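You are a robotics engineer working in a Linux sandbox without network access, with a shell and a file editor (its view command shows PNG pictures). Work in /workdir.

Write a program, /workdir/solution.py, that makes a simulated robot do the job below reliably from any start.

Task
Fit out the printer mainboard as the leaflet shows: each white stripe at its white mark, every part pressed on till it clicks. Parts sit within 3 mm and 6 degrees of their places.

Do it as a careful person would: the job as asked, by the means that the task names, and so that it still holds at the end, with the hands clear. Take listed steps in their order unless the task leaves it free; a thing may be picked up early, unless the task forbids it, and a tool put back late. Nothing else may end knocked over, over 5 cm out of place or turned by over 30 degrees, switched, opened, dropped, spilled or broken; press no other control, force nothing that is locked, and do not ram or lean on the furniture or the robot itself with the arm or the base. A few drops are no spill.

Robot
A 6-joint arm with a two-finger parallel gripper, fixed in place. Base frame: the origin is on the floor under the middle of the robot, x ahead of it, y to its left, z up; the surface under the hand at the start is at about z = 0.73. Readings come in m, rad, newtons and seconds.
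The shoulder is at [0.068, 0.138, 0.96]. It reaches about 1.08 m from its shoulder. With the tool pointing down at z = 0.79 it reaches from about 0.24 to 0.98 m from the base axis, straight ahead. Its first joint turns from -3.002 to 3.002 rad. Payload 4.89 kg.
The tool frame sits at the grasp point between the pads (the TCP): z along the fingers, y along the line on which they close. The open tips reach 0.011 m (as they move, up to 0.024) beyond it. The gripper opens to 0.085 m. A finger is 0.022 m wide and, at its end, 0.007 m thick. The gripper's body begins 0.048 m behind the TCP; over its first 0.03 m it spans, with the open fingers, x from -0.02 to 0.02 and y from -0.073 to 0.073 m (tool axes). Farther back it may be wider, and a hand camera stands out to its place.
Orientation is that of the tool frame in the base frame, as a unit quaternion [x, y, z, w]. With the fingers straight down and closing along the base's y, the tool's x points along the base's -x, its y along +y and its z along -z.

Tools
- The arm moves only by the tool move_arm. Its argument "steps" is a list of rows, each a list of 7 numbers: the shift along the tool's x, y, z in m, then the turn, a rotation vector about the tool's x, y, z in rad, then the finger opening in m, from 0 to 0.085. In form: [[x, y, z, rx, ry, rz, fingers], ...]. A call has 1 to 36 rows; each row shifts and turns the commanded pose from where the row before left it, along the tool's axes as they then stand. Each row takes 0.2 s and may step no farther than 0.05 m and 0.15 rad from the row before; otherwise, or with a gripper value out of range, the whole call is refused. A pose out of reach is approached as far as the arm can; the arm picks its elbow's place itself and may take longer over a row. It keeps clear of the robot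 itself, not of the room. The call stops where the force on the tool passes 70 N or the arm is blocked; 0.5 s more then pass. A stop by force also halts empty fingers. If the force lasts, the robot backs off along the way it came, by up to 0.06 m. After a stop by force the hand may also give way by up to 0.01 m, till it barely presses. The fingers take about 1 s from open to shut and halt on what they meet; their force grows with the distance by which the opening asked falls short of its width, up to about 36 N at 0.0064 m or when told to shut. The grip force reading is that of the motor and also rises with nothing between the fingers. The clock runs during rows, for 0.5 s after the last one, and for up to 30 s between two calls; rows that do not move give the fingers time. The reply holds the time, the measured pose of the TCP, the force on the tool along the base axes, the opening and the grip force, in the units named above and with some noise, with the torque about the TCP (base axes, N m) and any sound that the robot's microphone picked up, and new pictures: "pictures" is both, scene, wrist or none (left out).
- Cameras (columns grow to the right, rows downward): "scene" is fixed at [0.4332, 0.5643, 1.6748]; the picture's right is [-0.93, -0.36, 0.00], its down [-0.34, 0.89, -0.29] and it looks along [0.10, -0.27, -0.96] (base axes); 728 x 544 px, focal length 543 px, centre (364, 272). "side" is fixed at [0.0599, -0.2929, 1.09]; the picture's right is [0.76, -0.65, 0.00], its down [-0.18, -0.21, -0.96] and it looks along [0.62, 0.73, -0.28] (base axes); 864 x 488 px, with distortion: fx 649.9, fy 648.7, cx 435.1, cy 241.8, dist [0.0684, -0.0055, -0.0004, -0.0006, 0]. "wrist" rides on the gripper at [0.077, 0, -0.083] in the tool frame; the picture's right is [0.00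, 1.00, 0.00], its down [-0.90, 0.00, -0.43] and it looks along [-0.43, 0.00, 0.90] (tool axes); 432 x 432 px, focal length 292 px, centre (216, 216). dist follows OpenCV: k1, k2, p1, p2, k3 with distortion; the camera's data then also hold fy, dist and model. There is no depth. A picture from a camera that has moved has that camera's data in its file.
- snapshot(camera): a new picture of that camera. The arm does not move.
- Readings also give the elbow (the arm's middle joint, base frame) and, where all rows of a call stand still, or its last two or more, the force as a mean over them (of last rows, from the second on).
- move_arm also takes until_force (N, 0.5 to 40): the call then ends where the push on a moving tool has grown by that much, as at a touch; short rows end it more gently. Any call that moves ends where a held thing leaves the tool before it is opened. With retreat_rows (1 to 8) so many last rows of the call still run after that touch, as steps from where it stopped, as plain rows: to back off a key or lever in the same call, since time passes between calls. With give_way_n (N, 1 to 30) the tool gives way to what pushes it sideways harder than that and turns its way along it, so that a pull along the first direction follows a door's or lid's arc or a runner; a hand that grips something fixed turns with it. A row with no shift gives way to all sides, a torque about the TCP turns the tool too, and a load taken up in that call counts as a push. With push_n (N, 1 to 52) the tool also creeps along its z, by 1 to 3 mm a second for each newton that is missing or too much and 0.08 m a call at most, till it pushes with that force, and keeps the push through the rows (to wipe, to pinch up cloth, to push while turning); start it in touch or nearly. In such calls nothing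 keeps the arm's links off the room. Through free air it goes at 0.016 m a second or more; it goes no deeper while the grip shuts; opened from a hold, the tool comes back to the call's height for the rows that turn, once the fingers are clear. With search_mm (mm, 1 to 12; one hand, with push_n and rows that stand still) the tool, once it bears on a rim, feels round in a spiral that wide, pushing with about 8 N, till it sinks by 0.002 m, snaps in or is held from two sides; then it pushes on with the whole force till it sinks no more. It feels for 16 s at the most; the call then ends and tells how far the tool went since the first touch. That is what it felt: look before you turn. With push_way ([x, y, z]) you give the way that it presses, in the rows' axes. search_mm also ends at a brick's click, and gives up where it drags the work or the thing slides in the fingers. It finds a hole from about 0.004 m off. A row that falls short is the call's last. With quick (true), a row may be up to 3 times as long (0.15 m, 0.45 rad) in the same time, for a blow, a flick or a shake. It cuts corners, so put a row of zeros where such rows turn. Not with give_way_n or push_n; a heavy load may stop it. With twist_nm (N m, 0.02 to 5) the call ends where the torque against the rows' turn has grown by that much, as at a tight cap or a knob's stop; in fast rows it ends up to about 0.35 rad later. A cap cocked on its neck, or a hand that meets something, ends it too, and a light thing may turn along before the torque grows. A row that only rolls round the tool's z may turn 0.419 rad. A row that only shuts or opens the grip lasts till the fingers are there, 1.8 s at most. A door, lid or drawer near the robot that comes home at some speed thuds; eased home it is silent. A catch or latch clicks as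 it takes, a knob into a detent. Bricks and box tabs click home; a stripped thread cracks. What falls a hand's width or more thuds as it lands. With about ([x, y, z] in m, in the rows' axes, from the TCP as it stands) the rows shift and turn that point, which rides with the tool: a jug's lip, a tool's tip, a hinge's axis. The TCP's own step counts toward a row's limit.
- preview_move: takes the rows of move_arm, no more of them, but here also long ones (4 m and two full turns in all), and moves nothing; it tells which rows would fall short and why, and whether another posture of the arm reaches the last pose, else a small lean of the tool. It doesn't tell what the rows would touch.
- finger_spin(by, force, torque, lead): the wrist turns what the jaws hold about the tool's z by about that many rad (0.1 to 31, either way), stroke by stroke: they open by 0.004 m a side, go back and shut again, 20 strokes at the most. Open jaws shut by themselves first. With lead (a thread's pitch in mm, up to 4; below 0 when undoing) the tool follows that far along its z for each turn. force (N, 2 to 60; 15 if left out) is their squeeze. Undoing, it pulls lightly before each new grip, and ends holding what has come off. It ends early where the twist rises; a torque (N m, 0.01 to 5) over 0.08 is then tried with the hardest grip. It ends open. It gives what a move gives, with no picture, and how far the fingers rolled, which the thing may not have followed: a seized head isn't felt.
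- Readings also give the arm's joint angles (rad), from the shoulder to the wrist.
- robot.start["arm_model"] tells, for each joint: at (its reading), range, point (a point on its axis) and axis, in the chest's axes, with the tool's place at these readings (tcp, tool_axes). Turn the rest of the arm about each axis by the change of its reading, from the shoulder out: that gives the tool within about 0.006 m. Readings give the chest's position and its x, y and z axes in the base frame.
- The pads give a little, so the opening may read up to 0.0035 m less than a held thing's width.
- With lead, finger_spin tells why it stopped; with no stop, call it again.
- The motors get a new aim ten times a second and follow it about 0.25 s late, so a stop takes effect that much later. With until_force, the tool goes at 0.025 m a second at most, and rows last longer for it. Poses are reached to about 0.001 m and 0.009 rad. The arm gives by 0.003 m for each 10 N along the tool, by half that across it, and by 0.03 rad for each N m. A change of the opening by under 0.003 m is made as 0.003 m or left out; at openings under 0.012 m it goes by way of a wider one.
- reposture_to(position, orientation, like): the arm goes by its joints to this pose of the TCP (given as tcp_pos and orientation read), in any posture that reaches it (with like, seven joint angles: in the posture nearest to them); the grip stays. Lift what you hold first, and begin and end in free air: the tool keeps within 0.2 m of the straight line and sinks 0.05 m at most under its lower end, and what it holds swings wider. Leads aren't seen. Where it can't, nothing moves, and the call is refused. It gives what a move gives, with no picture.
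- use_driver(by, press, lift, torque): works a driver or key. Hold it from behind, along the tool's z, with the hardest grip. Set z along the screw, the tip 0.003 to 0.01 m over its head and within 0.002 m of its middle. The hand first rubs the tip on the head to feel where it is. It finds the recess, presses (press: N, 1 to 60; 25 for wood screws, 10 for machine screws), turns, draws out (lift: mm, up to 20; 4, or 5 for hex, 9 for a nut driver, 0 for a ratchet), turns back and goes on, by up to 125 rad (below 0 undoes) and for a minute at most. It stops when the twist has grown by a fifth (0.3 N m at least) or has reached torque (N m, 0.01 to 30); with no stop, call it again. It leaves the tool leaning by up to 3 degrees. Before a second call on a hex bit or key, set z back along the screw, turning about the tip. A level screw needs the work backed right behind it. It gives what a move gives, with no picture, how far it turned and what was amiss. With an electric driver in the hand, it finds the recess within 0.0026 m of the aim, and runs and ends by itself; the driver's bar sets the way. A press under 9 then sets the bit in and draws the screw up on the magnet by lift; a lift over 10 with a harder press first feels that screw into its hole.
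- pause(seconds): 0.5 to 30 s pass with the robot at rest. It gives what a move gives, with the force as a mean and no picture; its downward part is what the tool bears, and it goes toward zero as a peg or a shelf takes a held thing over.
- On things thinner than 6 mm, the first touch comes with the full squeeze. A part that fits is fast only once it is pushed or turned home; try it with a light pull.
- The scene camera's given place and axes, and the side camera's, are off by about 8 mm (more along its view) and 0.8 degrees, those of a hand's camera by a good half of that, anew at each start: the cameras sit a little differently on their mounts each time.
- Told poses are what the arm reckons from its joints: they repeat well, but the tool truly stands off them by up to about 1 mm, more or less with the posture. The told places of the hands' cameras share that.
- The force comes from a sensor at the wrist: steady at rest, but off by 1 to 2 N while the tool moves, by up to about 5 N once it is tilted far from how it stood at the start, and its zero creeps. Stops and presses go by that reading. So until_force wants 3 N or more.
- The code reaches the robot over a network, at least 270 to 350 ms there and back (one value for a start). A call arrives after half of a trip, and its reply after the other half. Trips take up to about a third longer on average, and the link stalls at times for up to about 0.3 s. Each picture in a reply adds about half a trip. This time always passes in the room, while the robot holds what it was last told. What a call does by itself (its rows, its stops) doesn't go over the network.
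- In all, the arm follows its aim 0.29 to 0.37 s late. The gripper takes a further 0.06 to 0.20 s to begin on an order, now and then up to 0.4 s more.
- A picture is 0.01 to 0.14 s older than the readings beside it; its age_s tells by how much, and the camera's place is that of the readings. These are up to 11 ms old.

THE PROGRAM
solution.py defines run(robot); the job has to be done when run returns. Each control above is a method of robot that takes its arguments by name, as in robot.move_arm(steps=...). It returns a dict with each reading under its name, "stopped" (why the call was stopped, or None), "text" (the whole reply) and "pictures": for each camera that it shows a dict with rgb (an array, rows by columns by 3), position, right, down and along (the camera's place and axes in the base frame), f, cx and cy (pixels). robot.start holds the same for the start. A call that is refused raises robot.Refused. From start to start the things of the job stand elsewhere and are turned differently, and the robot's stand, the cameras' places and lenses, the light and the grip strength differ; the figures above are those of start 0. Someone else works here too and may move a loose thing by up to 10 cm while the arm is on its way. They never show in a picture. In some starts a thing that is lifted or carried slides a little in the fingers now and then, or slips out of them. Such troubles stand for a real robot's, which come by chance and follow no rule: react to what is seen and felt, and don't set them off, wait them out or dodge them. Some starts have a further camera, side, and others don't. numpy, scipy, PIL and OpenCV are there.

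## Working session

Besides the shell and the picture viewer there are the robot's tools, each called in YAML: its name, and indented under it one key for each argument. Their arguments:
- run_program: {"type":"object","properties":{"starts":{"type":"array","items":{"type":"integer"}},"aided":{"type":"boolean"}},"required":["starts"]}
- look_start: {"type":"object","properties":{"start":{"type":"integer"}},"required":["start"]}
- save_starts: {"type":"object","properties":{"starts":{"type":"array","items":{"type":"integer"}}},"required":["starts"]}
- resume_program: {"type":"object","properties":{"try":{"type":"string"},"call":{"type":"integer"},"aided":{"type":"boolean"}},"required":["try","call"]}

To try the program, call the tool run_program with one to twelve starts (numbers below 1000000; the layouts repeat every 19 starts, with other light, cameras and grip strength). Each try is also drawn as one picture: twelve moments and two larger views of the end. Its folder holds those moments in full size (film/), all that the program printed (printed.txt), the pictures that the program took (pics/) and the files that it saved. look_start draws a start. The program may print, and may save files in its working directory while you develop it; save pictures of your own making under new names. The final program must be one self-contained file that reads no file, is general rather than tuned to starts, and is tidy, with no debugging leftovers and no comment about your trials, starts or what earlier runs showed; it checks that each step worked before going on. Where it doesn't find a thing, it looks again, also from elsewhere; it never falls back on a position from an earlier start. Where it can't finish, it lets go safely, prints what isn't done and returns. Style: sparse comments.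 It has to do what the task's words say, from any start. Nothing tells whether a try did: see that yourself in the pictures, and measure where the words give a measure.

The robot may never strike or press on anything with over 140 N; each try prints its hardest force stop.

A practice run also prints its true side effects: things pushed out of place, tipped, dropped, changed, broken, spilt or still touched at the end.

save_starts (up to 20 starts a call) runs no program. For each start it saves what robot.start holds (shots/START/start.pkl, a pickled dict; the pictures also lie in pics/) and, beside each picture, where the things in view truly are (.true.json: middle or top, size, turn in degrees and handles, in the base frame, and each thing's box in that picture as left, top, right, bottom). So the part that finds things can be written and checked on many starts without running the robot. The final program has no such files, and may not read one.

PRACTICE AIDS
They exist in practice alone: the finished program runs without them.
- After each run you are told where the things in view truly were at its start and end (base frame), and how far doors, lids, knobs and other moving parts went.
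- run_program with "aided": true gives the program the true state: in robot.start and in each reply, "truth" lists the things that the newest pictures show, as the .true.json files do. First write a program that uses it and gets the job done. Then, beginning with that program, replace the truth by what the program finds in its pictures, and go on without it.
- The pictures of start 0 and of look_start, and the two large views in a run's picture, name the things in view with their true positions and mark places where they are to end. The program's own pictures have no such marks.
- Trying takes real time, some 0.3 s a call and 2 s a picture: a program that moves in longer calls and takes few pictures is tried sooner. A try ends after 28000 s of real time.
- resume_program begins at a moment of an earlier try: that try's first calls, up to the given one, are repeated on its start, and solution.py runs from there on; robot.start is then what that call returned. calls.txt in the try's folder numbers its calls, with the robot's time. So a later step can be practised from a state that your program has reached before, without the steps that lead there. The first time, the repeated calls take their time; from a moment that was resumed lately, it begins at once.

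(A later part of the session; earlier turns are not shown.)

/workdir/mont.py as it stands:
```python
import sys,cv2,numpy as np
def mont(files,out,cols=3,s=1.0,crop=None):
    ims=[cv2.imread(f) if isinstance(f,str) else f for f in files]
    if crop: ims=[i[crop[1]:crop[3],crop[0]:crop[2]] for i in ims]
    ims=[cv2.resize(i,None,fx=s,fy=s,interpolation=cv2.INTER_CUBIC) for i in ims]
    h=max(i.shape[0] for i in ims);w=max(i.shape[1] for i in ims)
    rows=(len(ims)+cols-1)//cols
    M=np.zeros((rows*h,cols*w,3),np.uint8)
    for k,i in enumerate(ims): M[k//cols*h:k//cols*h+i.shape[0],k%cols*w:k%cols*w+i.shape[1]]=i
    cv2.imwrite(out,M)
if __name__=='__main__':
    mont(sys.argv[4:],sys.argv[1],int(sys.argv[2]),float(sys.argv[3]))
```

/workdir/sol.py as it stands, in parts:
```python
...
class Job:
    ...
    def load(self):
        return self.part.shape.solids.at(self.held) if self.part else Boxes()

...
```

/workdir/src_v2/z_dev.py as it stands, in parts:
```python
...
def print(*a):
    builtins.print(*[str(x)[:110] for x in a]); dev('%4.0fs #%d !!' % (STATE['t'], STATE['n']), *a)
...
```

run_program:
  starts: [112,113,114,115,116,117,118,119,120,121,122,123]
  aided: false

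```text
start 112: the program ran to its end; ended at 741 s after 254 calls; force stops 0; side effects: none; picture: runs/010_start112/film.png
truly, at the start (base frame, m): stepper driver middle [0.518, 0.437, 0.747], turned -28.0 degrees; stepper driver middle [0.663, 0.489, 0.747], turned 135.0 degrees; stepper driver middle [0.598, 0.619, 0.743], turned 103.0 degrees; stepper driver middle [0.624, 0.155, 0.747], turned 138.0 degrees; terminal block middle [0.537, 0.5, 0.748], turned 96.0 degrees; bed relay middle [0.722, 0.165, 0.75], turned 16.0 degrees; radio module middle [0.557, 0.108, 0.746], turned 2.0 degrees; fan bridge middle [0.736, 0.428, 0.759], turned -93.0 degrees
truly, at the end (base frame, m): stepper driver middle [0.641, 0.347, 0.757], turned -90.0 degrees; stepper driver middle [0.641, 0.313, 0.757], turned -90.0 degrees; stepper driver middle [0.641, 0.381, 0.757], turned -90.0 degrees; stepper driver middle [0.641, 0.279, 0.757], turned -90.0 degrees; terminal block middle [0.582, 0.385, 0.757], turned -90.0 degrees; bed relay middle [0.586, 0.33, 0.759], turned 90.0 degrees; radio module middle [0.588, 0.275, 0.754], turned -90.0 degrees; fan bridge middle [0.641, 0.33, 0.768], turned -90.0 degrees; printer mainboard middle [0.614, 0.33, 0.747], turned -90.0 degrees; printer spares board middle [0.635, 0.33, 0.737], turned -90.0 degrees; mainboard leaflet middle [0.91, 0.351, 0.863], turned -90.0 degrees
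All parts are pressed on.

start 113: the program ran to its end; ended at 732 s after 255 calls; force stops 0; side effects: none; picture: runs/010_start113/film.png
truly, at the start (base frame, m): stepper driver middle [0.475, 0.588, 0.747], turned -73.0 degrees; stepper driver middle [0.699, 0.562, 0.747], turned 54.0 degrees; stepper driver middle [0.688, 0.621, 0.747], turned 177.0 degrees; stepper driver middle [0.549, 0.658, 0.747], turned -151.0 degrees; terminal block middle [0.457, 0.393, 0.746], turned 147.0 degrees; bed relay middle [0.696, 0.232, 0.75], turned 151.0 degrees; radio module middle [0.656, 0.146, 0.746], turned -109.0 degrees; fan bridge middle [0.683, 0.432, 0.759], turned 105.0 degrees; printer mainboard middle [0.563, 0.38, 0.747], turned -90.0 degrees; printer spares board middle [0.585, 0.38, 0.737], turned -90.0 degrees
truly, at the end (base frame, m): stepper driver middle [0.591, 0.432, 0.757], turned -90.0 degrees; stepper driver middle [0.59, 0.33, 0.757], turned -90.0 degrees; stepper driver middle [0.591, 0.364, 0.757], turned -90.0 degrees; stepper driver middle [0.591, 0.398, 0.757], turned -90.0 degrees; terminal block middle [0.532, 0.436, 0.757], turned -90.0 degrees; bed relay middle [0.536, 0.381, 0.758], turned 90.0 degrees; radio module middle [0.538, 0.326, 0.754], turned -91.0 degrees; fan bridge middle [0.591, 0.381, 0.768], turned 90.0 degrees; printer mainboard middle [0.564, 0.381, 0.747], turned -90.0 degrees; printer spares board middle [0.585, 0.38, 0.737], turned -90.0 degrees; mainboard leaflet middle [0.848, 0.459, 0.863], turned -91.0 degrees
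All parts are pressed on.

start 114: the program ran to its end; ended at 792 s after 256 calls; force stops 0; side effects: none; picture: runs/010_start114/film.png
truly, at the start (base frame, m): stepper driver middle [0.708, 0.534, 0.747], turned -78.0 degrees; stepper driver middle [0.711, 0.47, 0.747], turned 38.0 degrees; stepper driver middle [0.614, 0.552, 0.747], turned 96.0 degrees; stepper driver middle [0.54, 0.583, 0.741], turned 100.0 degrees; terminal block middle [0.586, 0.495, 0.748], turned 71.0 degrees; bed relay middle [0.728, 0.42, 0.75], turned -76.0 degrees; radio module middle [0.552, 0.018, 0.746], turned -94.0 degrees; fan bridge middle [0.729, 0.28, 0.759], turned -90.0 degrees
truly, at the end (base frame, m): stepper driver middle [0.641, 0.297, 0.757], turned -90.0 degrees; stepper driver middle [0.641, 0.331, 0.757], turned -90.0 degrees; stepper driver middle [0.641, 0.263, 0.757], turned -90.0 degrees; stepper driver middle [0.64, 0.229, 0.757], turned -90.0 degrees; terminal block middle [0.582, 0.335, 0.757], turned -90.0 degrees; bed relay middle [0.586, 0.28, 0.758], turned -91.0 degrees; radio module middle [0.587, 0.225, 0.754], turned -90.0 degrees; fan bridge middle [0.641, 0.28, 0.768], turned -90.0 degrees; printer mainboard middle [0.614, 0.28, 0.747], turned -90.0 degrees; printer spares board middle [0.635, 0.28, 0.737], turned -90.0 degrees; mainboard leaflet middle [0.927, 0.212, 0.863], turned -103.0 degrees
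Looking again: stopped in row 9: the held thing left the tool; the commanded pose is now the measured one
All parts are pressed on.

start 115: the program ran to its end; ended at 779 s after 246 calls; force stops 0; side effects: none; picture: runs/010_start115/film.png
truly, at the start (base frame, m): stepper driver middle [0.582, 0.467, 0.747], turned 141.0 degrees; stepper driver middle [0.668, 0.446, 0.747], turned -39.0 degrees; stepper driver middle [0.589, 0.357, 0.747], turned 164.0 degrees; stepper driver middle [0.53, 0.432, 0.747], turned -4.0 degrees; terminal block middle [0.614, 0.516, 0.747], turned -125.0 degrees; bed relay middle [0.645, 0.038, 0.75], turned -92.0 degrees; radio module middle [0.656, -0.031, 0.746], turned 36.0 degrees; fan bridge middle [0.729, 0.23, 0.759], turned -90.0 degrees; yellow bench cloth middle [0.706, -0.233, 0.749], its own corners [[0.642, -0.166, 0.739], [0.691, -0.237, 0.73], [0.679, -0.279, 0.742], [0.76, -0.162, 0.731]], 25% lying open; printer mainboard middle [0.613, 0.23, 0.747], turned -90.0 degrees; printer spares board middle [0.635, 0.23, 0.737], turned -90.0 degrees
truly, at the end (base frame, m): stepper driver middle [0.641, 0.248, 0.757], turned -90.0 degrees; stepper driver middle [0.641, 0.214, 0.757], turned -90.0 degrees; stepper driver middle [0.641, 0.18, 0.757], turned -90.0 degrees; stepper driver middle [0.641, 0.282, 0.757], turned -90.0 degrees; terminal block middle [0.582, 0.285, 0.757], turned -90.0 degrees; bed relay middle [0.586, 0.231, 0.758], turned -90.0 degrees; radio module middle [0.588, 0.176, 0.754], turned -90.0 degrees; fan bridge middle [0.641, 0.231, 0.768], turned -90.0 degrees; printer mainboard middle [0.614, 0.231, 0.747], turned -90.0 degrees; printer spares board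 middle [0.635, 0.23, 0.737], turned -90.0 degrees; mainboard leaflet middle [0.893, 0.201, 0.863], turned -95.0 degrees
Looking again: the stepper driver may have been moved
All parts are pressed on.

start 116: the program ran to its end; ended at 909 s after 304 calls; force stops 0; side effects: none; picture: runs/010_start116/film.png
truly, at the start (base frame, m): stepper driver middle [0.451, 0.523, 0.738], turned -22.0 degrees; stepper driver middle [0.701, 0.51, 0.747], turned -43.0 degrees; stepper driver middle [0.567, 0.642, 0.747], turned -3.0 degrees; stepper driver middle [0.471, 0.573, 0.747], turned 133.0 degrees; terminal block middle [0.681, 0.681, 0.738], turned 31.0 degrees; bed relay middle [0.624, 0.16, 0.75], turned 131.0 degrees; radio module middle [0.529, 0.23, 0.746], turned -73.0 degrees; fan bridge middle [0.679, 0.38, 0.759], turned -90.0 degrees; printer mainboard middle [0.563, 0.38, 0.747], turned -90.0 degrees; printer spares board middle [0.585, 0.38, 0.737], turned -90.0 degrees; mainboard leaflet middle [0.884, 0.345, 0.863], turned -89.0 degrees; yellow bench cloth middle [0.656, -0.083, 0.749], its own corners [[0.592, -0.016, 0.739], [0.641, -0.087, 0.73], [0.629, -0.129, 0.742], [0.71, -0.012, 0.731]], 25% lying open
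truly, at the end (base frame, m): stepper driver middle [0.591, 0.398, 0.757], turned -90.0 degrees; stepper driver middle [0.591, 0.33, 0.757], turned -90.0 degrees; stepper driver middle [0.591, 0.432, 0.757], turned -90.0 degrees; stepper driver middle [0.591, 0.364, 0.757], turned -90.0 degrees; terminal block middle [0.532, 0.436, 0.757], turned -90.0 degrees; bed relay middle [0.536, 0.381, 0.758], turned 90.0 degrees; radio module middle [0.538, 0.326, 0.754], turned -90.0 degrees; fan bridge middle [0.591, 0.381, 0.768], turned -90.0 degrees; printer mainboard middle [0.564, 0.381, 0.747], turned -90.0 degrees; printer spares board middle [0.585, 0.38, 0.737], turned -90.0 degrees; mainboard leaflet middle [0.884, 0.345, 0.863], turned -89.0 degrees
Looking again: stopped in row 9: the held thing left the tool; the commanded pose is now the measured one
All parts are pressed on.

start 117: the program ran to its end; ended at 728 s after 255 calls; force stops 0; side effects: none; picture: runs/010_start117/film.png
truly, at the start (base frame, m): stepper driver middle [0.564, 0.478, 0.74], turned 105.0 degrees; stepper driver middle [0.66, 0.343, 0.747], turned -170.0 degrees; stepper driver middle [0.471, 0.256, 0.747], turned -4.0 degrees; stepper driver middle [0.699, 0.406, 0.747], turned 39.0 degrees; terminal block middle [0.506, 0.34, 0.748], turned -105.0 degrees; bed relay middle [0.669, 0.029, 0.75], turned 128.0 degrees; radio module middle [0.488, 0.031, 0.746], turned 40.0 degrees; fan bridge middle [0.679, 0.18, 0.759], turned -90.0 degrees; printer mainboard middle [0.563, 0.18, 0.747], turned -90.0 degrees; printer spares board middle [0.585, 0.18, 0.737], turned -90.0 degrees; mainboard leaflet middle [0.882, 0.135, 0.863], turned -89.0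 degrees
truly, at the end (base frame, m): stepper driver middle [0.591, 0.13, 0.757], turned -90.0 degrees; stepper driver middle [0.591, 0.198, 0.757], turned -89.0 degrees; stepper driver middle [0.591, 0.232, 0.757], turned -89.0 degrees; stepper driver middle [0.591, 0.164, 0.757], turned -90.0 degrees; terminal block middle [0.532, 0.236, 0.757], turned -89.0 degrees; bed relay middle [0.536, 0.181, 0.758], turned 90.0 degrees; radio module middle [0.538, 0.126, 0.754], turned -90.0 degrees; fan bridge middle [0.591, 0.181, 0.768], turned -90.0 degrees; printer mainboard middle [0.564, 0.181, 0.747], turned -90.0 degrees; printer spares board middle [0.585, 0.18, 0.737], turned -90.0 degrees; mainboard leaflet middle [0.882, 0.135, 0.863], turned -89.0 degrees
All parts are pressed on.

start 118: the program ran to its end; ended at 810 s after 268 calls; force stops 0; side effects: none; picture: runs/010_start118/film.png
truly, at the start (base frame, m): stepper driver middle [0.509, 0.526, 0.741], turned 114.0 degrees; stepper driver middle [0.606, 0.358, 0.747], turned 76.0 degrees; stepper driver middle [0.561, 0.492, 0.747], turned 87.0 degrees; stepper driver middle [0.441, 0.48, 0.741], turned 141.0 degrees; terminal block middle [0.576, 0.084, 0.748], turned 115.0 degrees; bed relay middle [0.607, 0.014, 0.75], turned 78.0 degrees; radio module middle [0.515, 0.054, 0.746], turned -158.0 degrees; fan bridge middle [0.679, 0.23, 0.759], turned -90.0 degrees; printer mainboard middle [0.563, 0.23, 0.747], turned -90.0 degrees
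truly, at the end (base frame, m): stepper driver middle [0.591, 0.247, 0.757], turned -90.0 degrees; stepper driver middle [0.591, 0.213, 0.757], turned -90.0 degrees; stepper driver middle [0.591, 0.281, 0.757], turned -90.0 degrees; stepper driver middle [0.591, 0.179, 0.757], turned -90.0 degrees; terminal block middle [0.532, 0.285, 0.757], turned -90.0 degrees; bed relay middle [0.536, 0.23, 0.759], turned 90.0 degrees; radio module middle [0.538, 0.175, 0.754], turned -90.0 degrees; fan bridge middle [0.591, 0.23, 0.768], turned -90.0 degrees; printer mainboard middle [0.564, 0.23, 0.747], turned -90.0 degrees; printer spares board middle [0.585, 0.23, 0.737], turned -90.0 degrees; mainboard leaflet middle [0.869, 0.172, 0.863], turned -96.0 degrees
Looking again: stopped in row 5: the held thing left the tool; the commanded pose is now the measured one
All parts are pressed on.

start 119: the program ran to its end; ended at 805 s after 259 calls; force stops 0; side effects: none; picture: runs/010_start119/film.png
truly, at the start (base frame, m): stepper driver middle [0.47, 0.569, 0.747], turned 14.0 degrees; stepper driver middle [0.6, 0.477, 0.747], turned 165.0 degrees; stepper driver middle [0.584, 0.596, 0.747], turned 37.0 degrees; stepper driver middle [0.643, 0.594, 0.747], turned 136.0 degrees; terminal block middle [0.467, 0.318, 0.748], turned 84.0 degrees; bed relay middle [0.67, 0.147, 0.75], turned 107.0 degrees; radio module middle [0.553, 0.162, 0.746], turned 162.0 degrees; fan bridge middle [0.679, 0.33, 0.759], turned -90.0 degrees; printer mainboard middle [0.563, 0.33, 0.747], turned -90.0 degrees; printer spares board middle [0.585, 0.33, 0.737], turned -90.0 degrees; mainboard leaflet middle [0.849, 0.226, 0.863], turned -82.0 degrees
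truly, at the end (base frame, m): stepper driver middle [0.591, 0.382, 0.757], turned -90.0 degrees; stepper driver middle [0.59, 0.28, 0.757], turned -90.0 degrees; stepper driver middle [0.59, 0.348, 0.757], turned -90.0 degrees; stepper driver middle [0.59, 0.314, 0.757], turned -90.0 degrees; terminal block middle [0.532, 0.386, 0.757], turned -90.0 degrees; bed relay middle [0.535, 0.331, 0.759], turned 90.0 degrees; radio module middle [0.537, 0.276, 0.754], turned -90.0 degrees; fan bridge middle [0.59, 0.331, 0.768], turned -90.0 degrees; printer mainboard middle [0.563, 0.331, 0.747], turned -90.0 degrees; printer spares board middle [0.585, 0.33, 0.737], turned -90.0 degrees; mainboard leaflet middle [0.849, 0.226, 0.863], turned -82.0 degrees
Looking again: the fan bridge may have been moved
All parts are pressed on.

start 120: the program ran to its end; ended at 824 s after 270 calls; force stops 0; side effects: none; picture: runs/010_start120/film.png
truly, at the start (base frame, m): stepper driver middle [0.661, 0.395, 0.747], turned 177.0 degrees; stepper driver middle [0.842, 0.439, 0.747], turned -25.0 degrees; stepper driver middle [0.602, 0.458, 0.742], turned -158.0 degrees; stepper driver middle [0.8, 0.495, 0.747], turned -179.0 degrees; terminal block middle [0.681, 0.466, 0.748], turned 103.0 degrees; bed relay middle [0.747, 0.095, 0.75], turned -28.0 degrees; radio module middle [0.621, 0.049, 0.746], turned -177.0 degrees; fan bridge middle [0.746, 0.022, 0.759], turned 165.0 degrees; yellow bench cloth middle [0.806, -0.233, 0.749], its own corners [[0.742, -0.166, 0.739], [0.791, -0.237, 0.73], [0.779, -0.279, 0.742], [0.86, -0.162, 0.731]], 25% lying open
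truly, at the end (base frame, m): stepper driver middle [0.741, 0.179, 0.757], turned -90.0 degrees; stepper driver middle [0.741, 0.281, 0.757], turned -90.0 degrees; stepper driver middle [0.741, 0.213, 0.757], turned -90.0 degrees; stepper driver middle [0.741, 0.247, 0.757], turned -90.0 degrees; terminal block middle [0.682, 0.285, 0.757], turned -90.0 degrees; bed relay middle [0.686, 0.23, 0.758], turned -91.0 degrees; radio module middle [0.688, 0.175, 0.754], turned -90.0 degrees; fan bridge middle [0.741, 0.23, 0.768], turned 90.0 degrees; printer mainboard middle [0.714, 0.23, 0.747], turned -90.0 degrees; printer spares board middle [0.736, 0.23, 0.737], turned -90.0 degrees; mainboard leaflet middle [1.008, 0.307, 0.863], turned -99.0 degrees
All parts are pressed on.

start 121: the program ran to its end; ended at 758 s after 254 calls; force stops 0; side effects: none; picture: runs/010_start121/film.png
truly, at the start (base frame, m): stepper driver middle [0.571, 0.357, 0.747], turned -36.0 degrees; stepper driver middle [0.672, 0.369, 0.747], turned 153.0 degrees; stepper driver middle [0.553, 0.508, 0.747], turned -128.0 degrees; stepper driver middle [0.568, 0.06, 0.747], turned -138.0 degrees; terminal block middle [0.497, 0.35, 0.738], turned 60.0 degrees; bed relay middle [0.644, 0.021, 0.75], turned -79.0 degrees; radio module middle [0.657, -0.044, 0.746], turned -99.0 degrees; fan bridge middle [0.729, 0.23, 0.759], turned -90.0 degrees
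truly, at the end (base frame, m): stepper driver middle [0.641, 0.281, 0.757], turned -90.0 degrees; stepper driver middle [0.641, 0.213, 0.757], turned -89.0 degrees; stepper driver middle [0.641, 0.247, 0.757], turned -90.0 degrees; stepper driver middle [0.641, 0.179, 0.757], turned -90.0 degrees; terminal block middle [0.582, 0.285, 0.757], turned -90.0 degrees; bed relay middle [0.586, 0.23, 0.758], turned -90.0 degrees; radio module middle [0.588, 0.175, 0.754], turned -90.0 degrees; fan bridge middle [0.641, 0.23, 0.768], turned -90.0 degrees; printer mainboard middle [0.614, 0.23, 0.747], turned -90.0 degrees; printer spares board middle [0.635, 0.23, 0.737], turned -90.0 degrees; mainboard leaflet middle [0.929, 0.163, 0.863], turned -93.0 degrees
All parts are pressed on.

start 122: the program ran to its end; ended at 837 s after 258 calls; force stops 0; side effects: none; picture: runs/010_start122/film.png
truly, at the start (base frame, m): stepper driver middle [0.702, 0.558, 0.747], turned -36.0 degrees; stepper driver middle [0.769, 0.429, 0.747], turned -84.0 degrees; stepper driver middle [0.576, 0.516, 0.747], turned 55.0 degrees; stepper driver middle [0.57, 0.213, 0.747], turned -87.0 degrees; terminal block middle [0.621, 0.542, 0.748], turned 69.0 degrees; bed relay middle [0.765, 0.074, 0.75], turned -124.0 degrees; radio module middle [0.589, 0.008, 0.746], turned 14.0 degrees; fan bridge middle [0.779, 0.28, 0.759], turned -90.0 degrees; printer mainboard middle [0.663, 0.28, 0.747], turned -90.0 degrees; printer spares board middle [0.685, 0.28, 0.737], turned -90.0 degrees
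truly, at the end (base frame, m): stepper driver middle [0.69, 0.297, 0.757], turned -90.0 degrees; stepper driver middle [0.69, 0.331, 0.757], turned -90.0 degrees; stepper driver middle [0.69, 0.229, 0.757], turned -90.0 degrees; stepper driver middle [0.69, 0.263, 0.757], turned -90.0 degrees; terminal block middle [0.631, 0.335, 0.757], turned -90.0 degrees; bed relay middle [0.635, 0.28, 0.758], turned -90.0 degrees; radio module middle [0.637, 0.225, 0.754], turned -91.0 degrees; fan bridge middle [0.69, 0.28, 0.768], turned -90.0 degrees; printer mainboard middle [0.663, 0.28, 0.747], turned -90.0 degrees; printer spares board middle [0.685, 0.28, 0.737], turned -90.0 degrees; mainboard leaflet middle [0.969, 0.229, 0.863], turned -85.0 degrees
Looking again: the stepper driver may have been moved
Looking again: the radio module is not where it was seen
Looking again: the bed relay is not where it was seen
All parts are pressed on.

start 123: the program ran to its end; ended at 860 s after 282 calls; force stops 0; side effects: none; picture: runs/010_start123/film.png
truly, at the start (base frame, m): stepper driver middle [0.632, 0.551, 0.747], turned -76.0 degrees; stepper driver middle [0.745, 0.46, 0.747], turned 34.0 degrees; stepper driver middle [0.518, 0.6, 0.747], turned 14.0 degrees; stepper driver middle [0.552, 0.546, 0.747], turned -148.0 degrees; terminal block middle [0.704, 0.601, 0.748], turned 89.0 degrees; bed relay middle [0.766, 0.158, 0.747], turned -118.0 degrees; radio module middle [0.629, 0.128, 0.746], turned 89.0 degrees; fan bridge middle [0.729, 0.33, 0.759], turned -90.0 degrees; printer mainboard middle [0.613, 0.33, 0.747], turned -90.0 degrees; printer spares board middle [0.635, 0.33, 0.737], turned -90.0 degrees; yellow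 bench cloth middle [0.706, -0.133, 0.749], its own corners [[0.642, -0.066, 0.739], [0.691, -0.137, 0.73], [0.679, -0.179, 0.742], [0.76, -0.062, 0.731]], 25% lying open
truly, at the end (base frame, m): stepper driver middle [0.641, 0.347, 0.757], turned -90.0 degrees; stepper driver middle [0.641, 0.381, 0.757], turned -90.0 degrees; stepper driver middle [0.641, 0.313, 0.757], turned -89.0 degrees; stepper driver middle [0.641, 0.279, 0.757], turned -90.0 degrees; terminal block middle [0.582, 0.385, 0.757], turned -90.0 degrees; bed relay middle [0.585, 0.33, 0.759], turned -90.0 degrees; radio module middle [0.588, 0.275, 0.754], turned -90.0 degrees; fan bridge middle [0.641, 0.33, 0.768], turned -90.0 degrees; printer mainboard middle [0.614, 0.33, 0.747], turned -90.0 degrees; printer spares board middle [0.635, 0.33, 0.737], turned -90.0 degrees; mainboard leaflet middle [0.925, 0.403, 0.863], turned -91.0 degrees
Looking again: the stepper driver may have been moved
Looking again: stopped in row 6: the held thing left the tool; the commanded pose is now the measured one
Looking again: stopped in row 7: the held thing left the tool; the commanded pose is now the measured one
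All parts are pressed on.
```

```bash
cd /workdir && cat mc.out; python3 - <<'E'
import pickle,collections
R=pickle.load(open('/workdir/mc.pkl','rb'));print(len(R))
c=collections.Counter((r[2],r[3]) for r in R); n=collections.Counter((r[2],r[3]) for r in R if r[4]=='NONE')
for k in sorted(c): print(k,n[k],'/',c[k])
for r in R:
    if r[4]=='NONE': print(r[0],r[1][4:],r[2],r[3],r[5],'t',r[6],'leaf',r[7])
E
python3 - <<'E'
import sys; sys.path.insert(0,'/workdir')
from mont import mont
import cv2,glob
ims=[]
for s in range(112,124):
    f=sorted(glob.glob(f'/workdir/runs/010_start{s}/pics/*_wrist.png'))[-1]
    im=cv2.imread(f)[50:260,80:352].copy(); cv2.putText(im,str(s),(3,16),0,0.55,(0,0,255),2); ims.append(im)
mont(ims,'/workdir/m.png',4,1.5)
E
```

```text
248
('bed', 'spares') 0 / 11
('bed', 'table') 0 / 15
('fan', 'spares') 0 / 14
('fan', 'table') 0 / 14
('rad', 'spares') 0 / 22
('rad', 'table') 0 / 10
('ste', 'main') 0 / 7
('ste', 'spares') 0 / 68
('ste', 'table') 1 / 65
('ter', 'spares') 0 / 16
('ter', 'table') 0 / 6
190 start32 ste table [-266  206   -8] t 100 leaf 86
```

View /workdir/m.png

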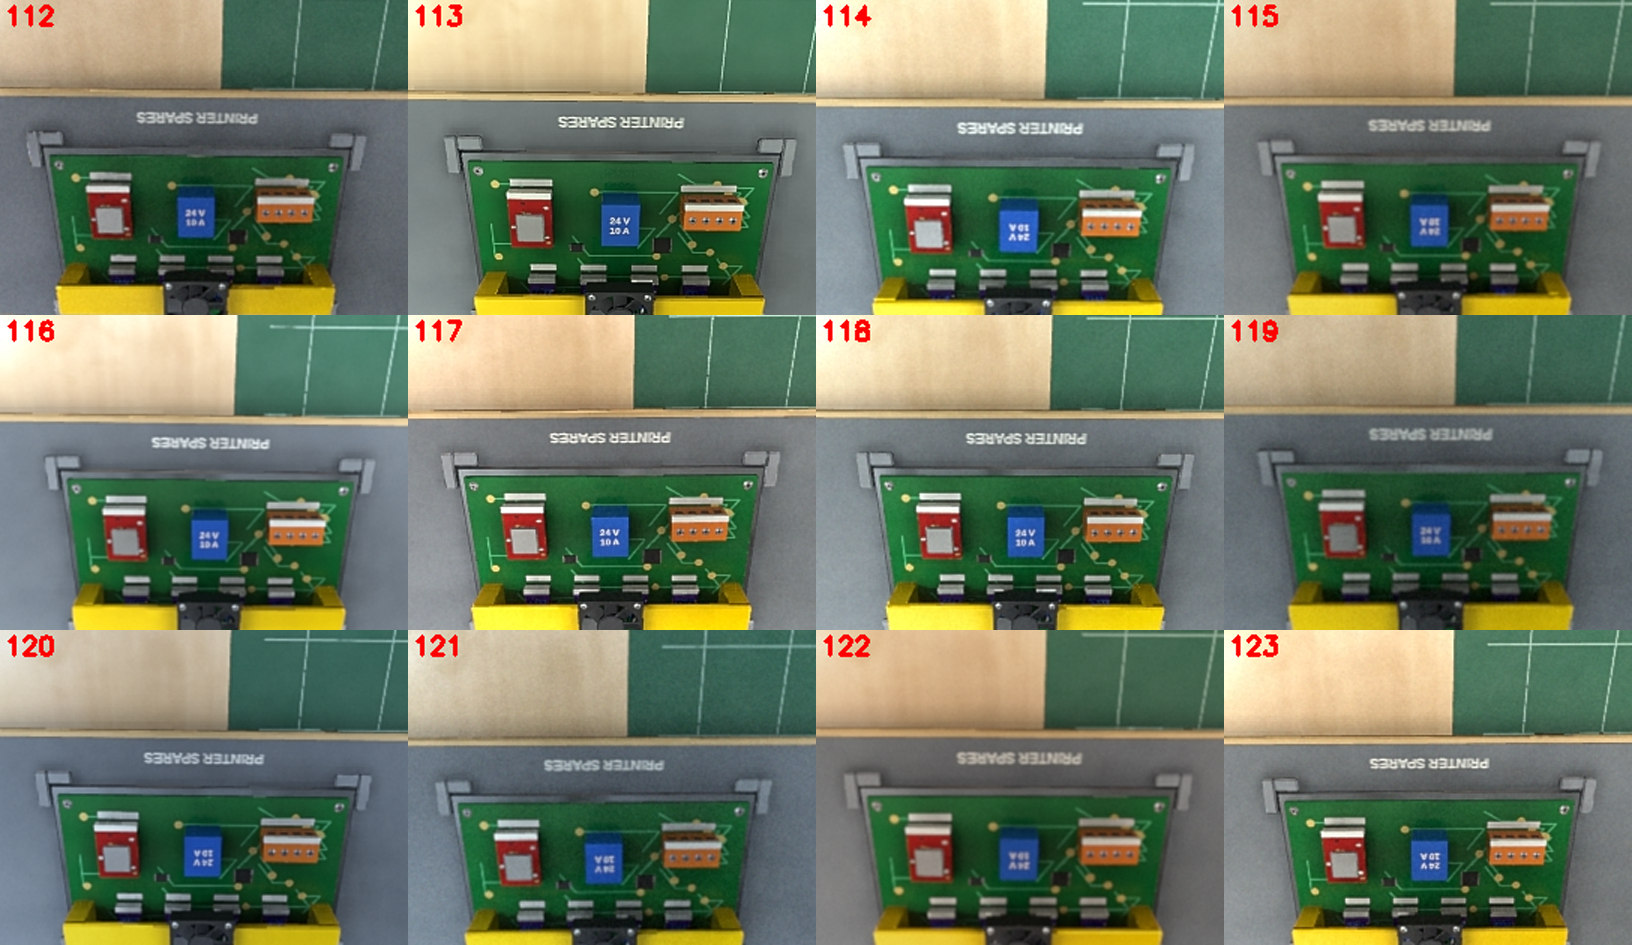

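```bash
cd /workdir && python3 - <<'E'
from mont import mont
import cv2,glob
ims=[]
for s in (117,123):
    fs=sorted(glob.glob(f'/workdir/runs/010_start{s}/pics/*_wrist.png'))
    for f in fs[7:9]: ims.append(cv2.rotate(cv2.imread(f),cv2.ROTATE_180))
mont(ims,'/workdir/m.png',2,1.8)
E
python3 -c "
import json;t=json.load(open('/workdir/shots/0/pics/'+[f for f in __import__('os').listdir('/workdir/shots/0/pics') if 'scene.true' in f][0]))
for x in (t if isinstance(t,list) else t.get('things',t)):
    if 'relay' in str(x) or 'bridge' in str(x): print(x)
"
```

```text
{'name': 'bed relay', 'centre': [0.728, 0.42, 0.75], 'size': [0.022, 0.026, 0.023], 'yaw': -76.0, 'tilt': 0, 'foot_top_z': [0.739, 0.762], 'box': [224, 282, 244, 299]}
{'name': 'fan bridge', 'centre': [0.729, 0.28, 0.759], 'size': [0.179, 0.04, 0.041], 'yaw': -90.0, 'tilt': 0, 'foot_top_z': [0.739, 0.78], 'box': [238, 174, 290, 269]}
```

View /workdir/m.png

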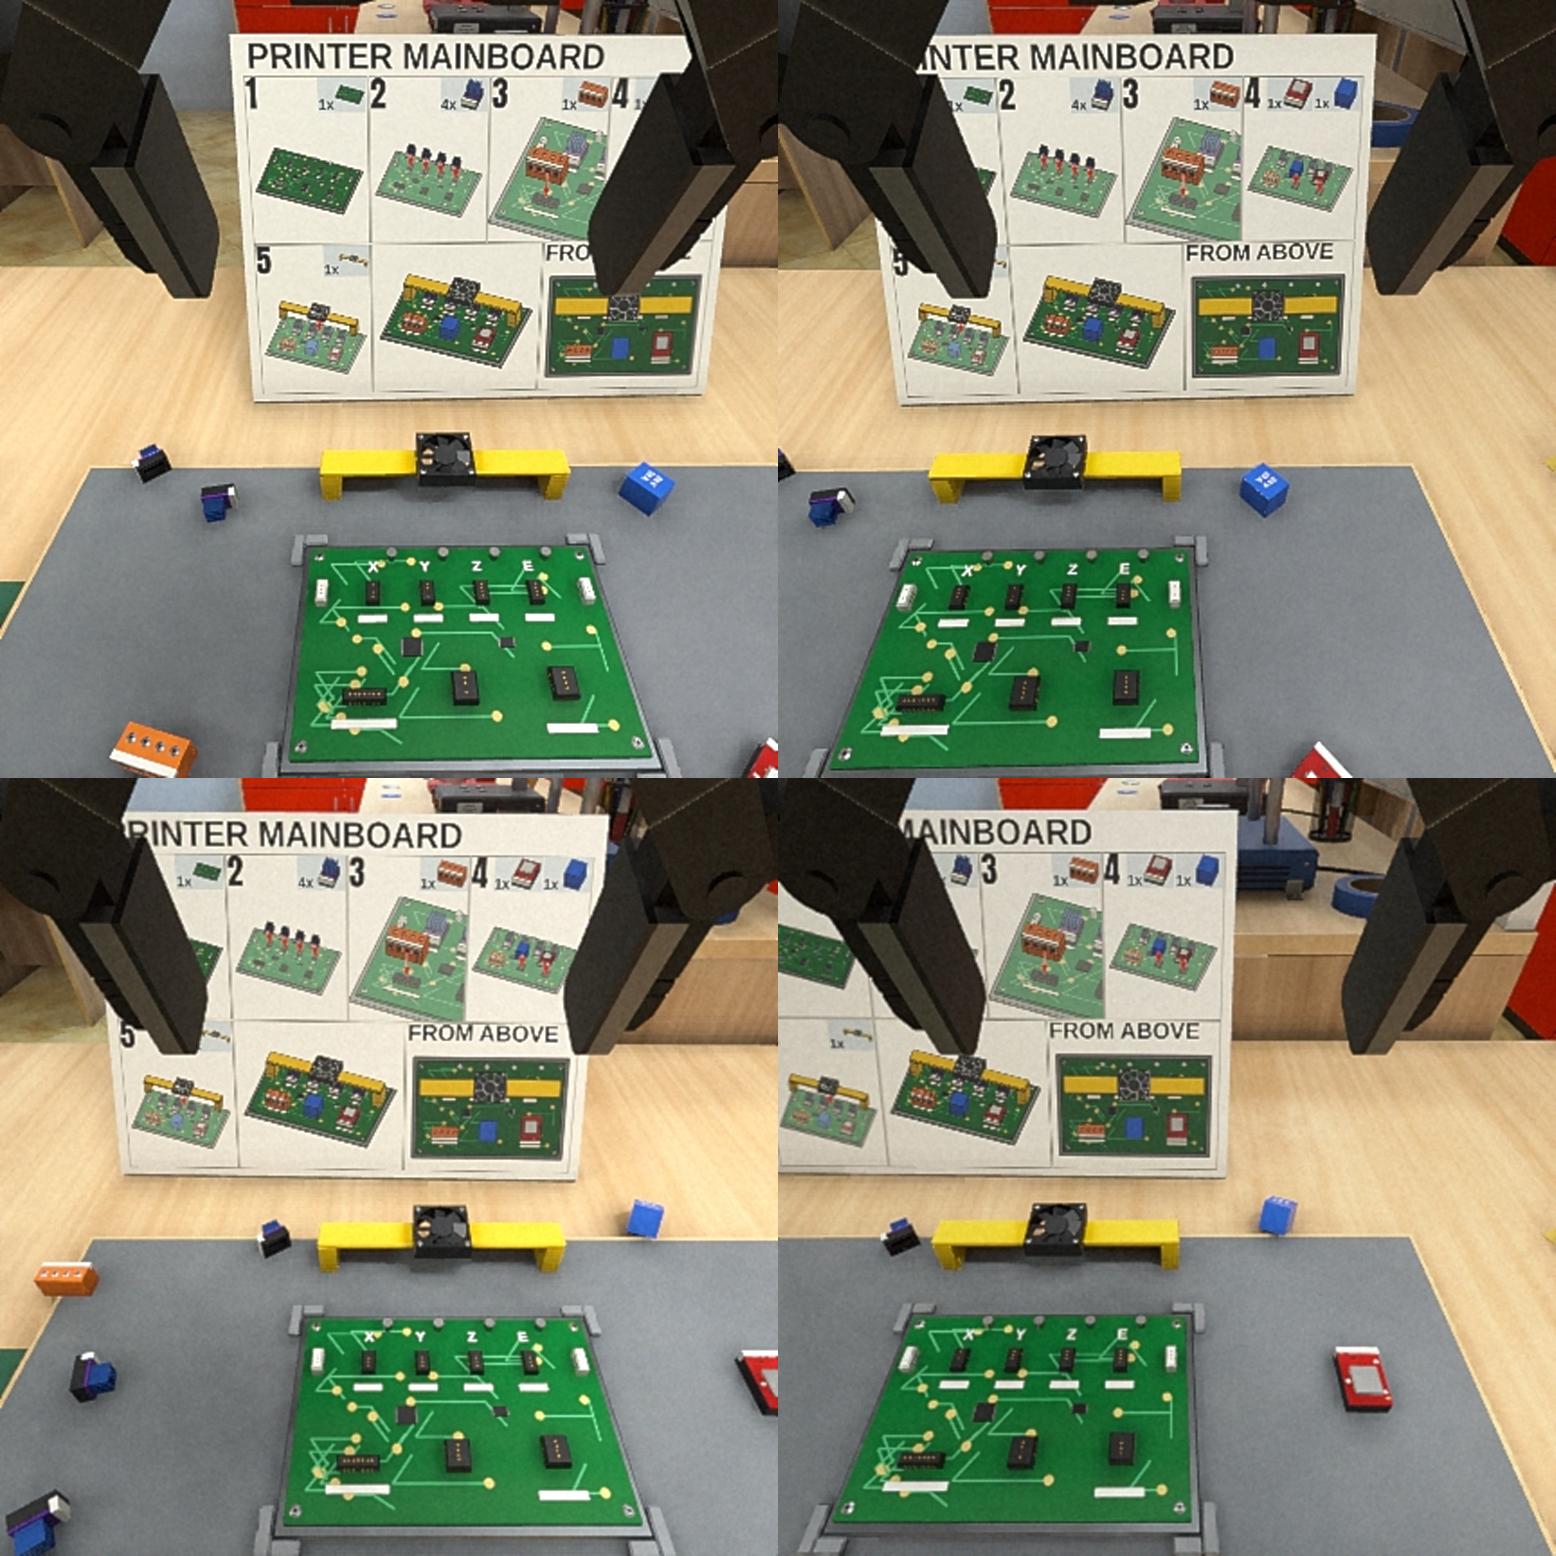

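```bash
cd /workdir && pkill -f t_mc.py; cmp solution.py runs/010_start123/solution.py && echo same; python3 -c "
print([(s,s%19) for s in (7016,20191,33454,48209,91377,150002,264913,377771,502846,648120,805555,999983)])"
```

```text
same
[(7016, 5), (20191, 13), (33454, 14), (48209, 6), (91377, 6), (150002, 16), (264913, 15), (377771, 13), (502846, 11), (648120, 11), (805555, 12), (999983, 13)]
```

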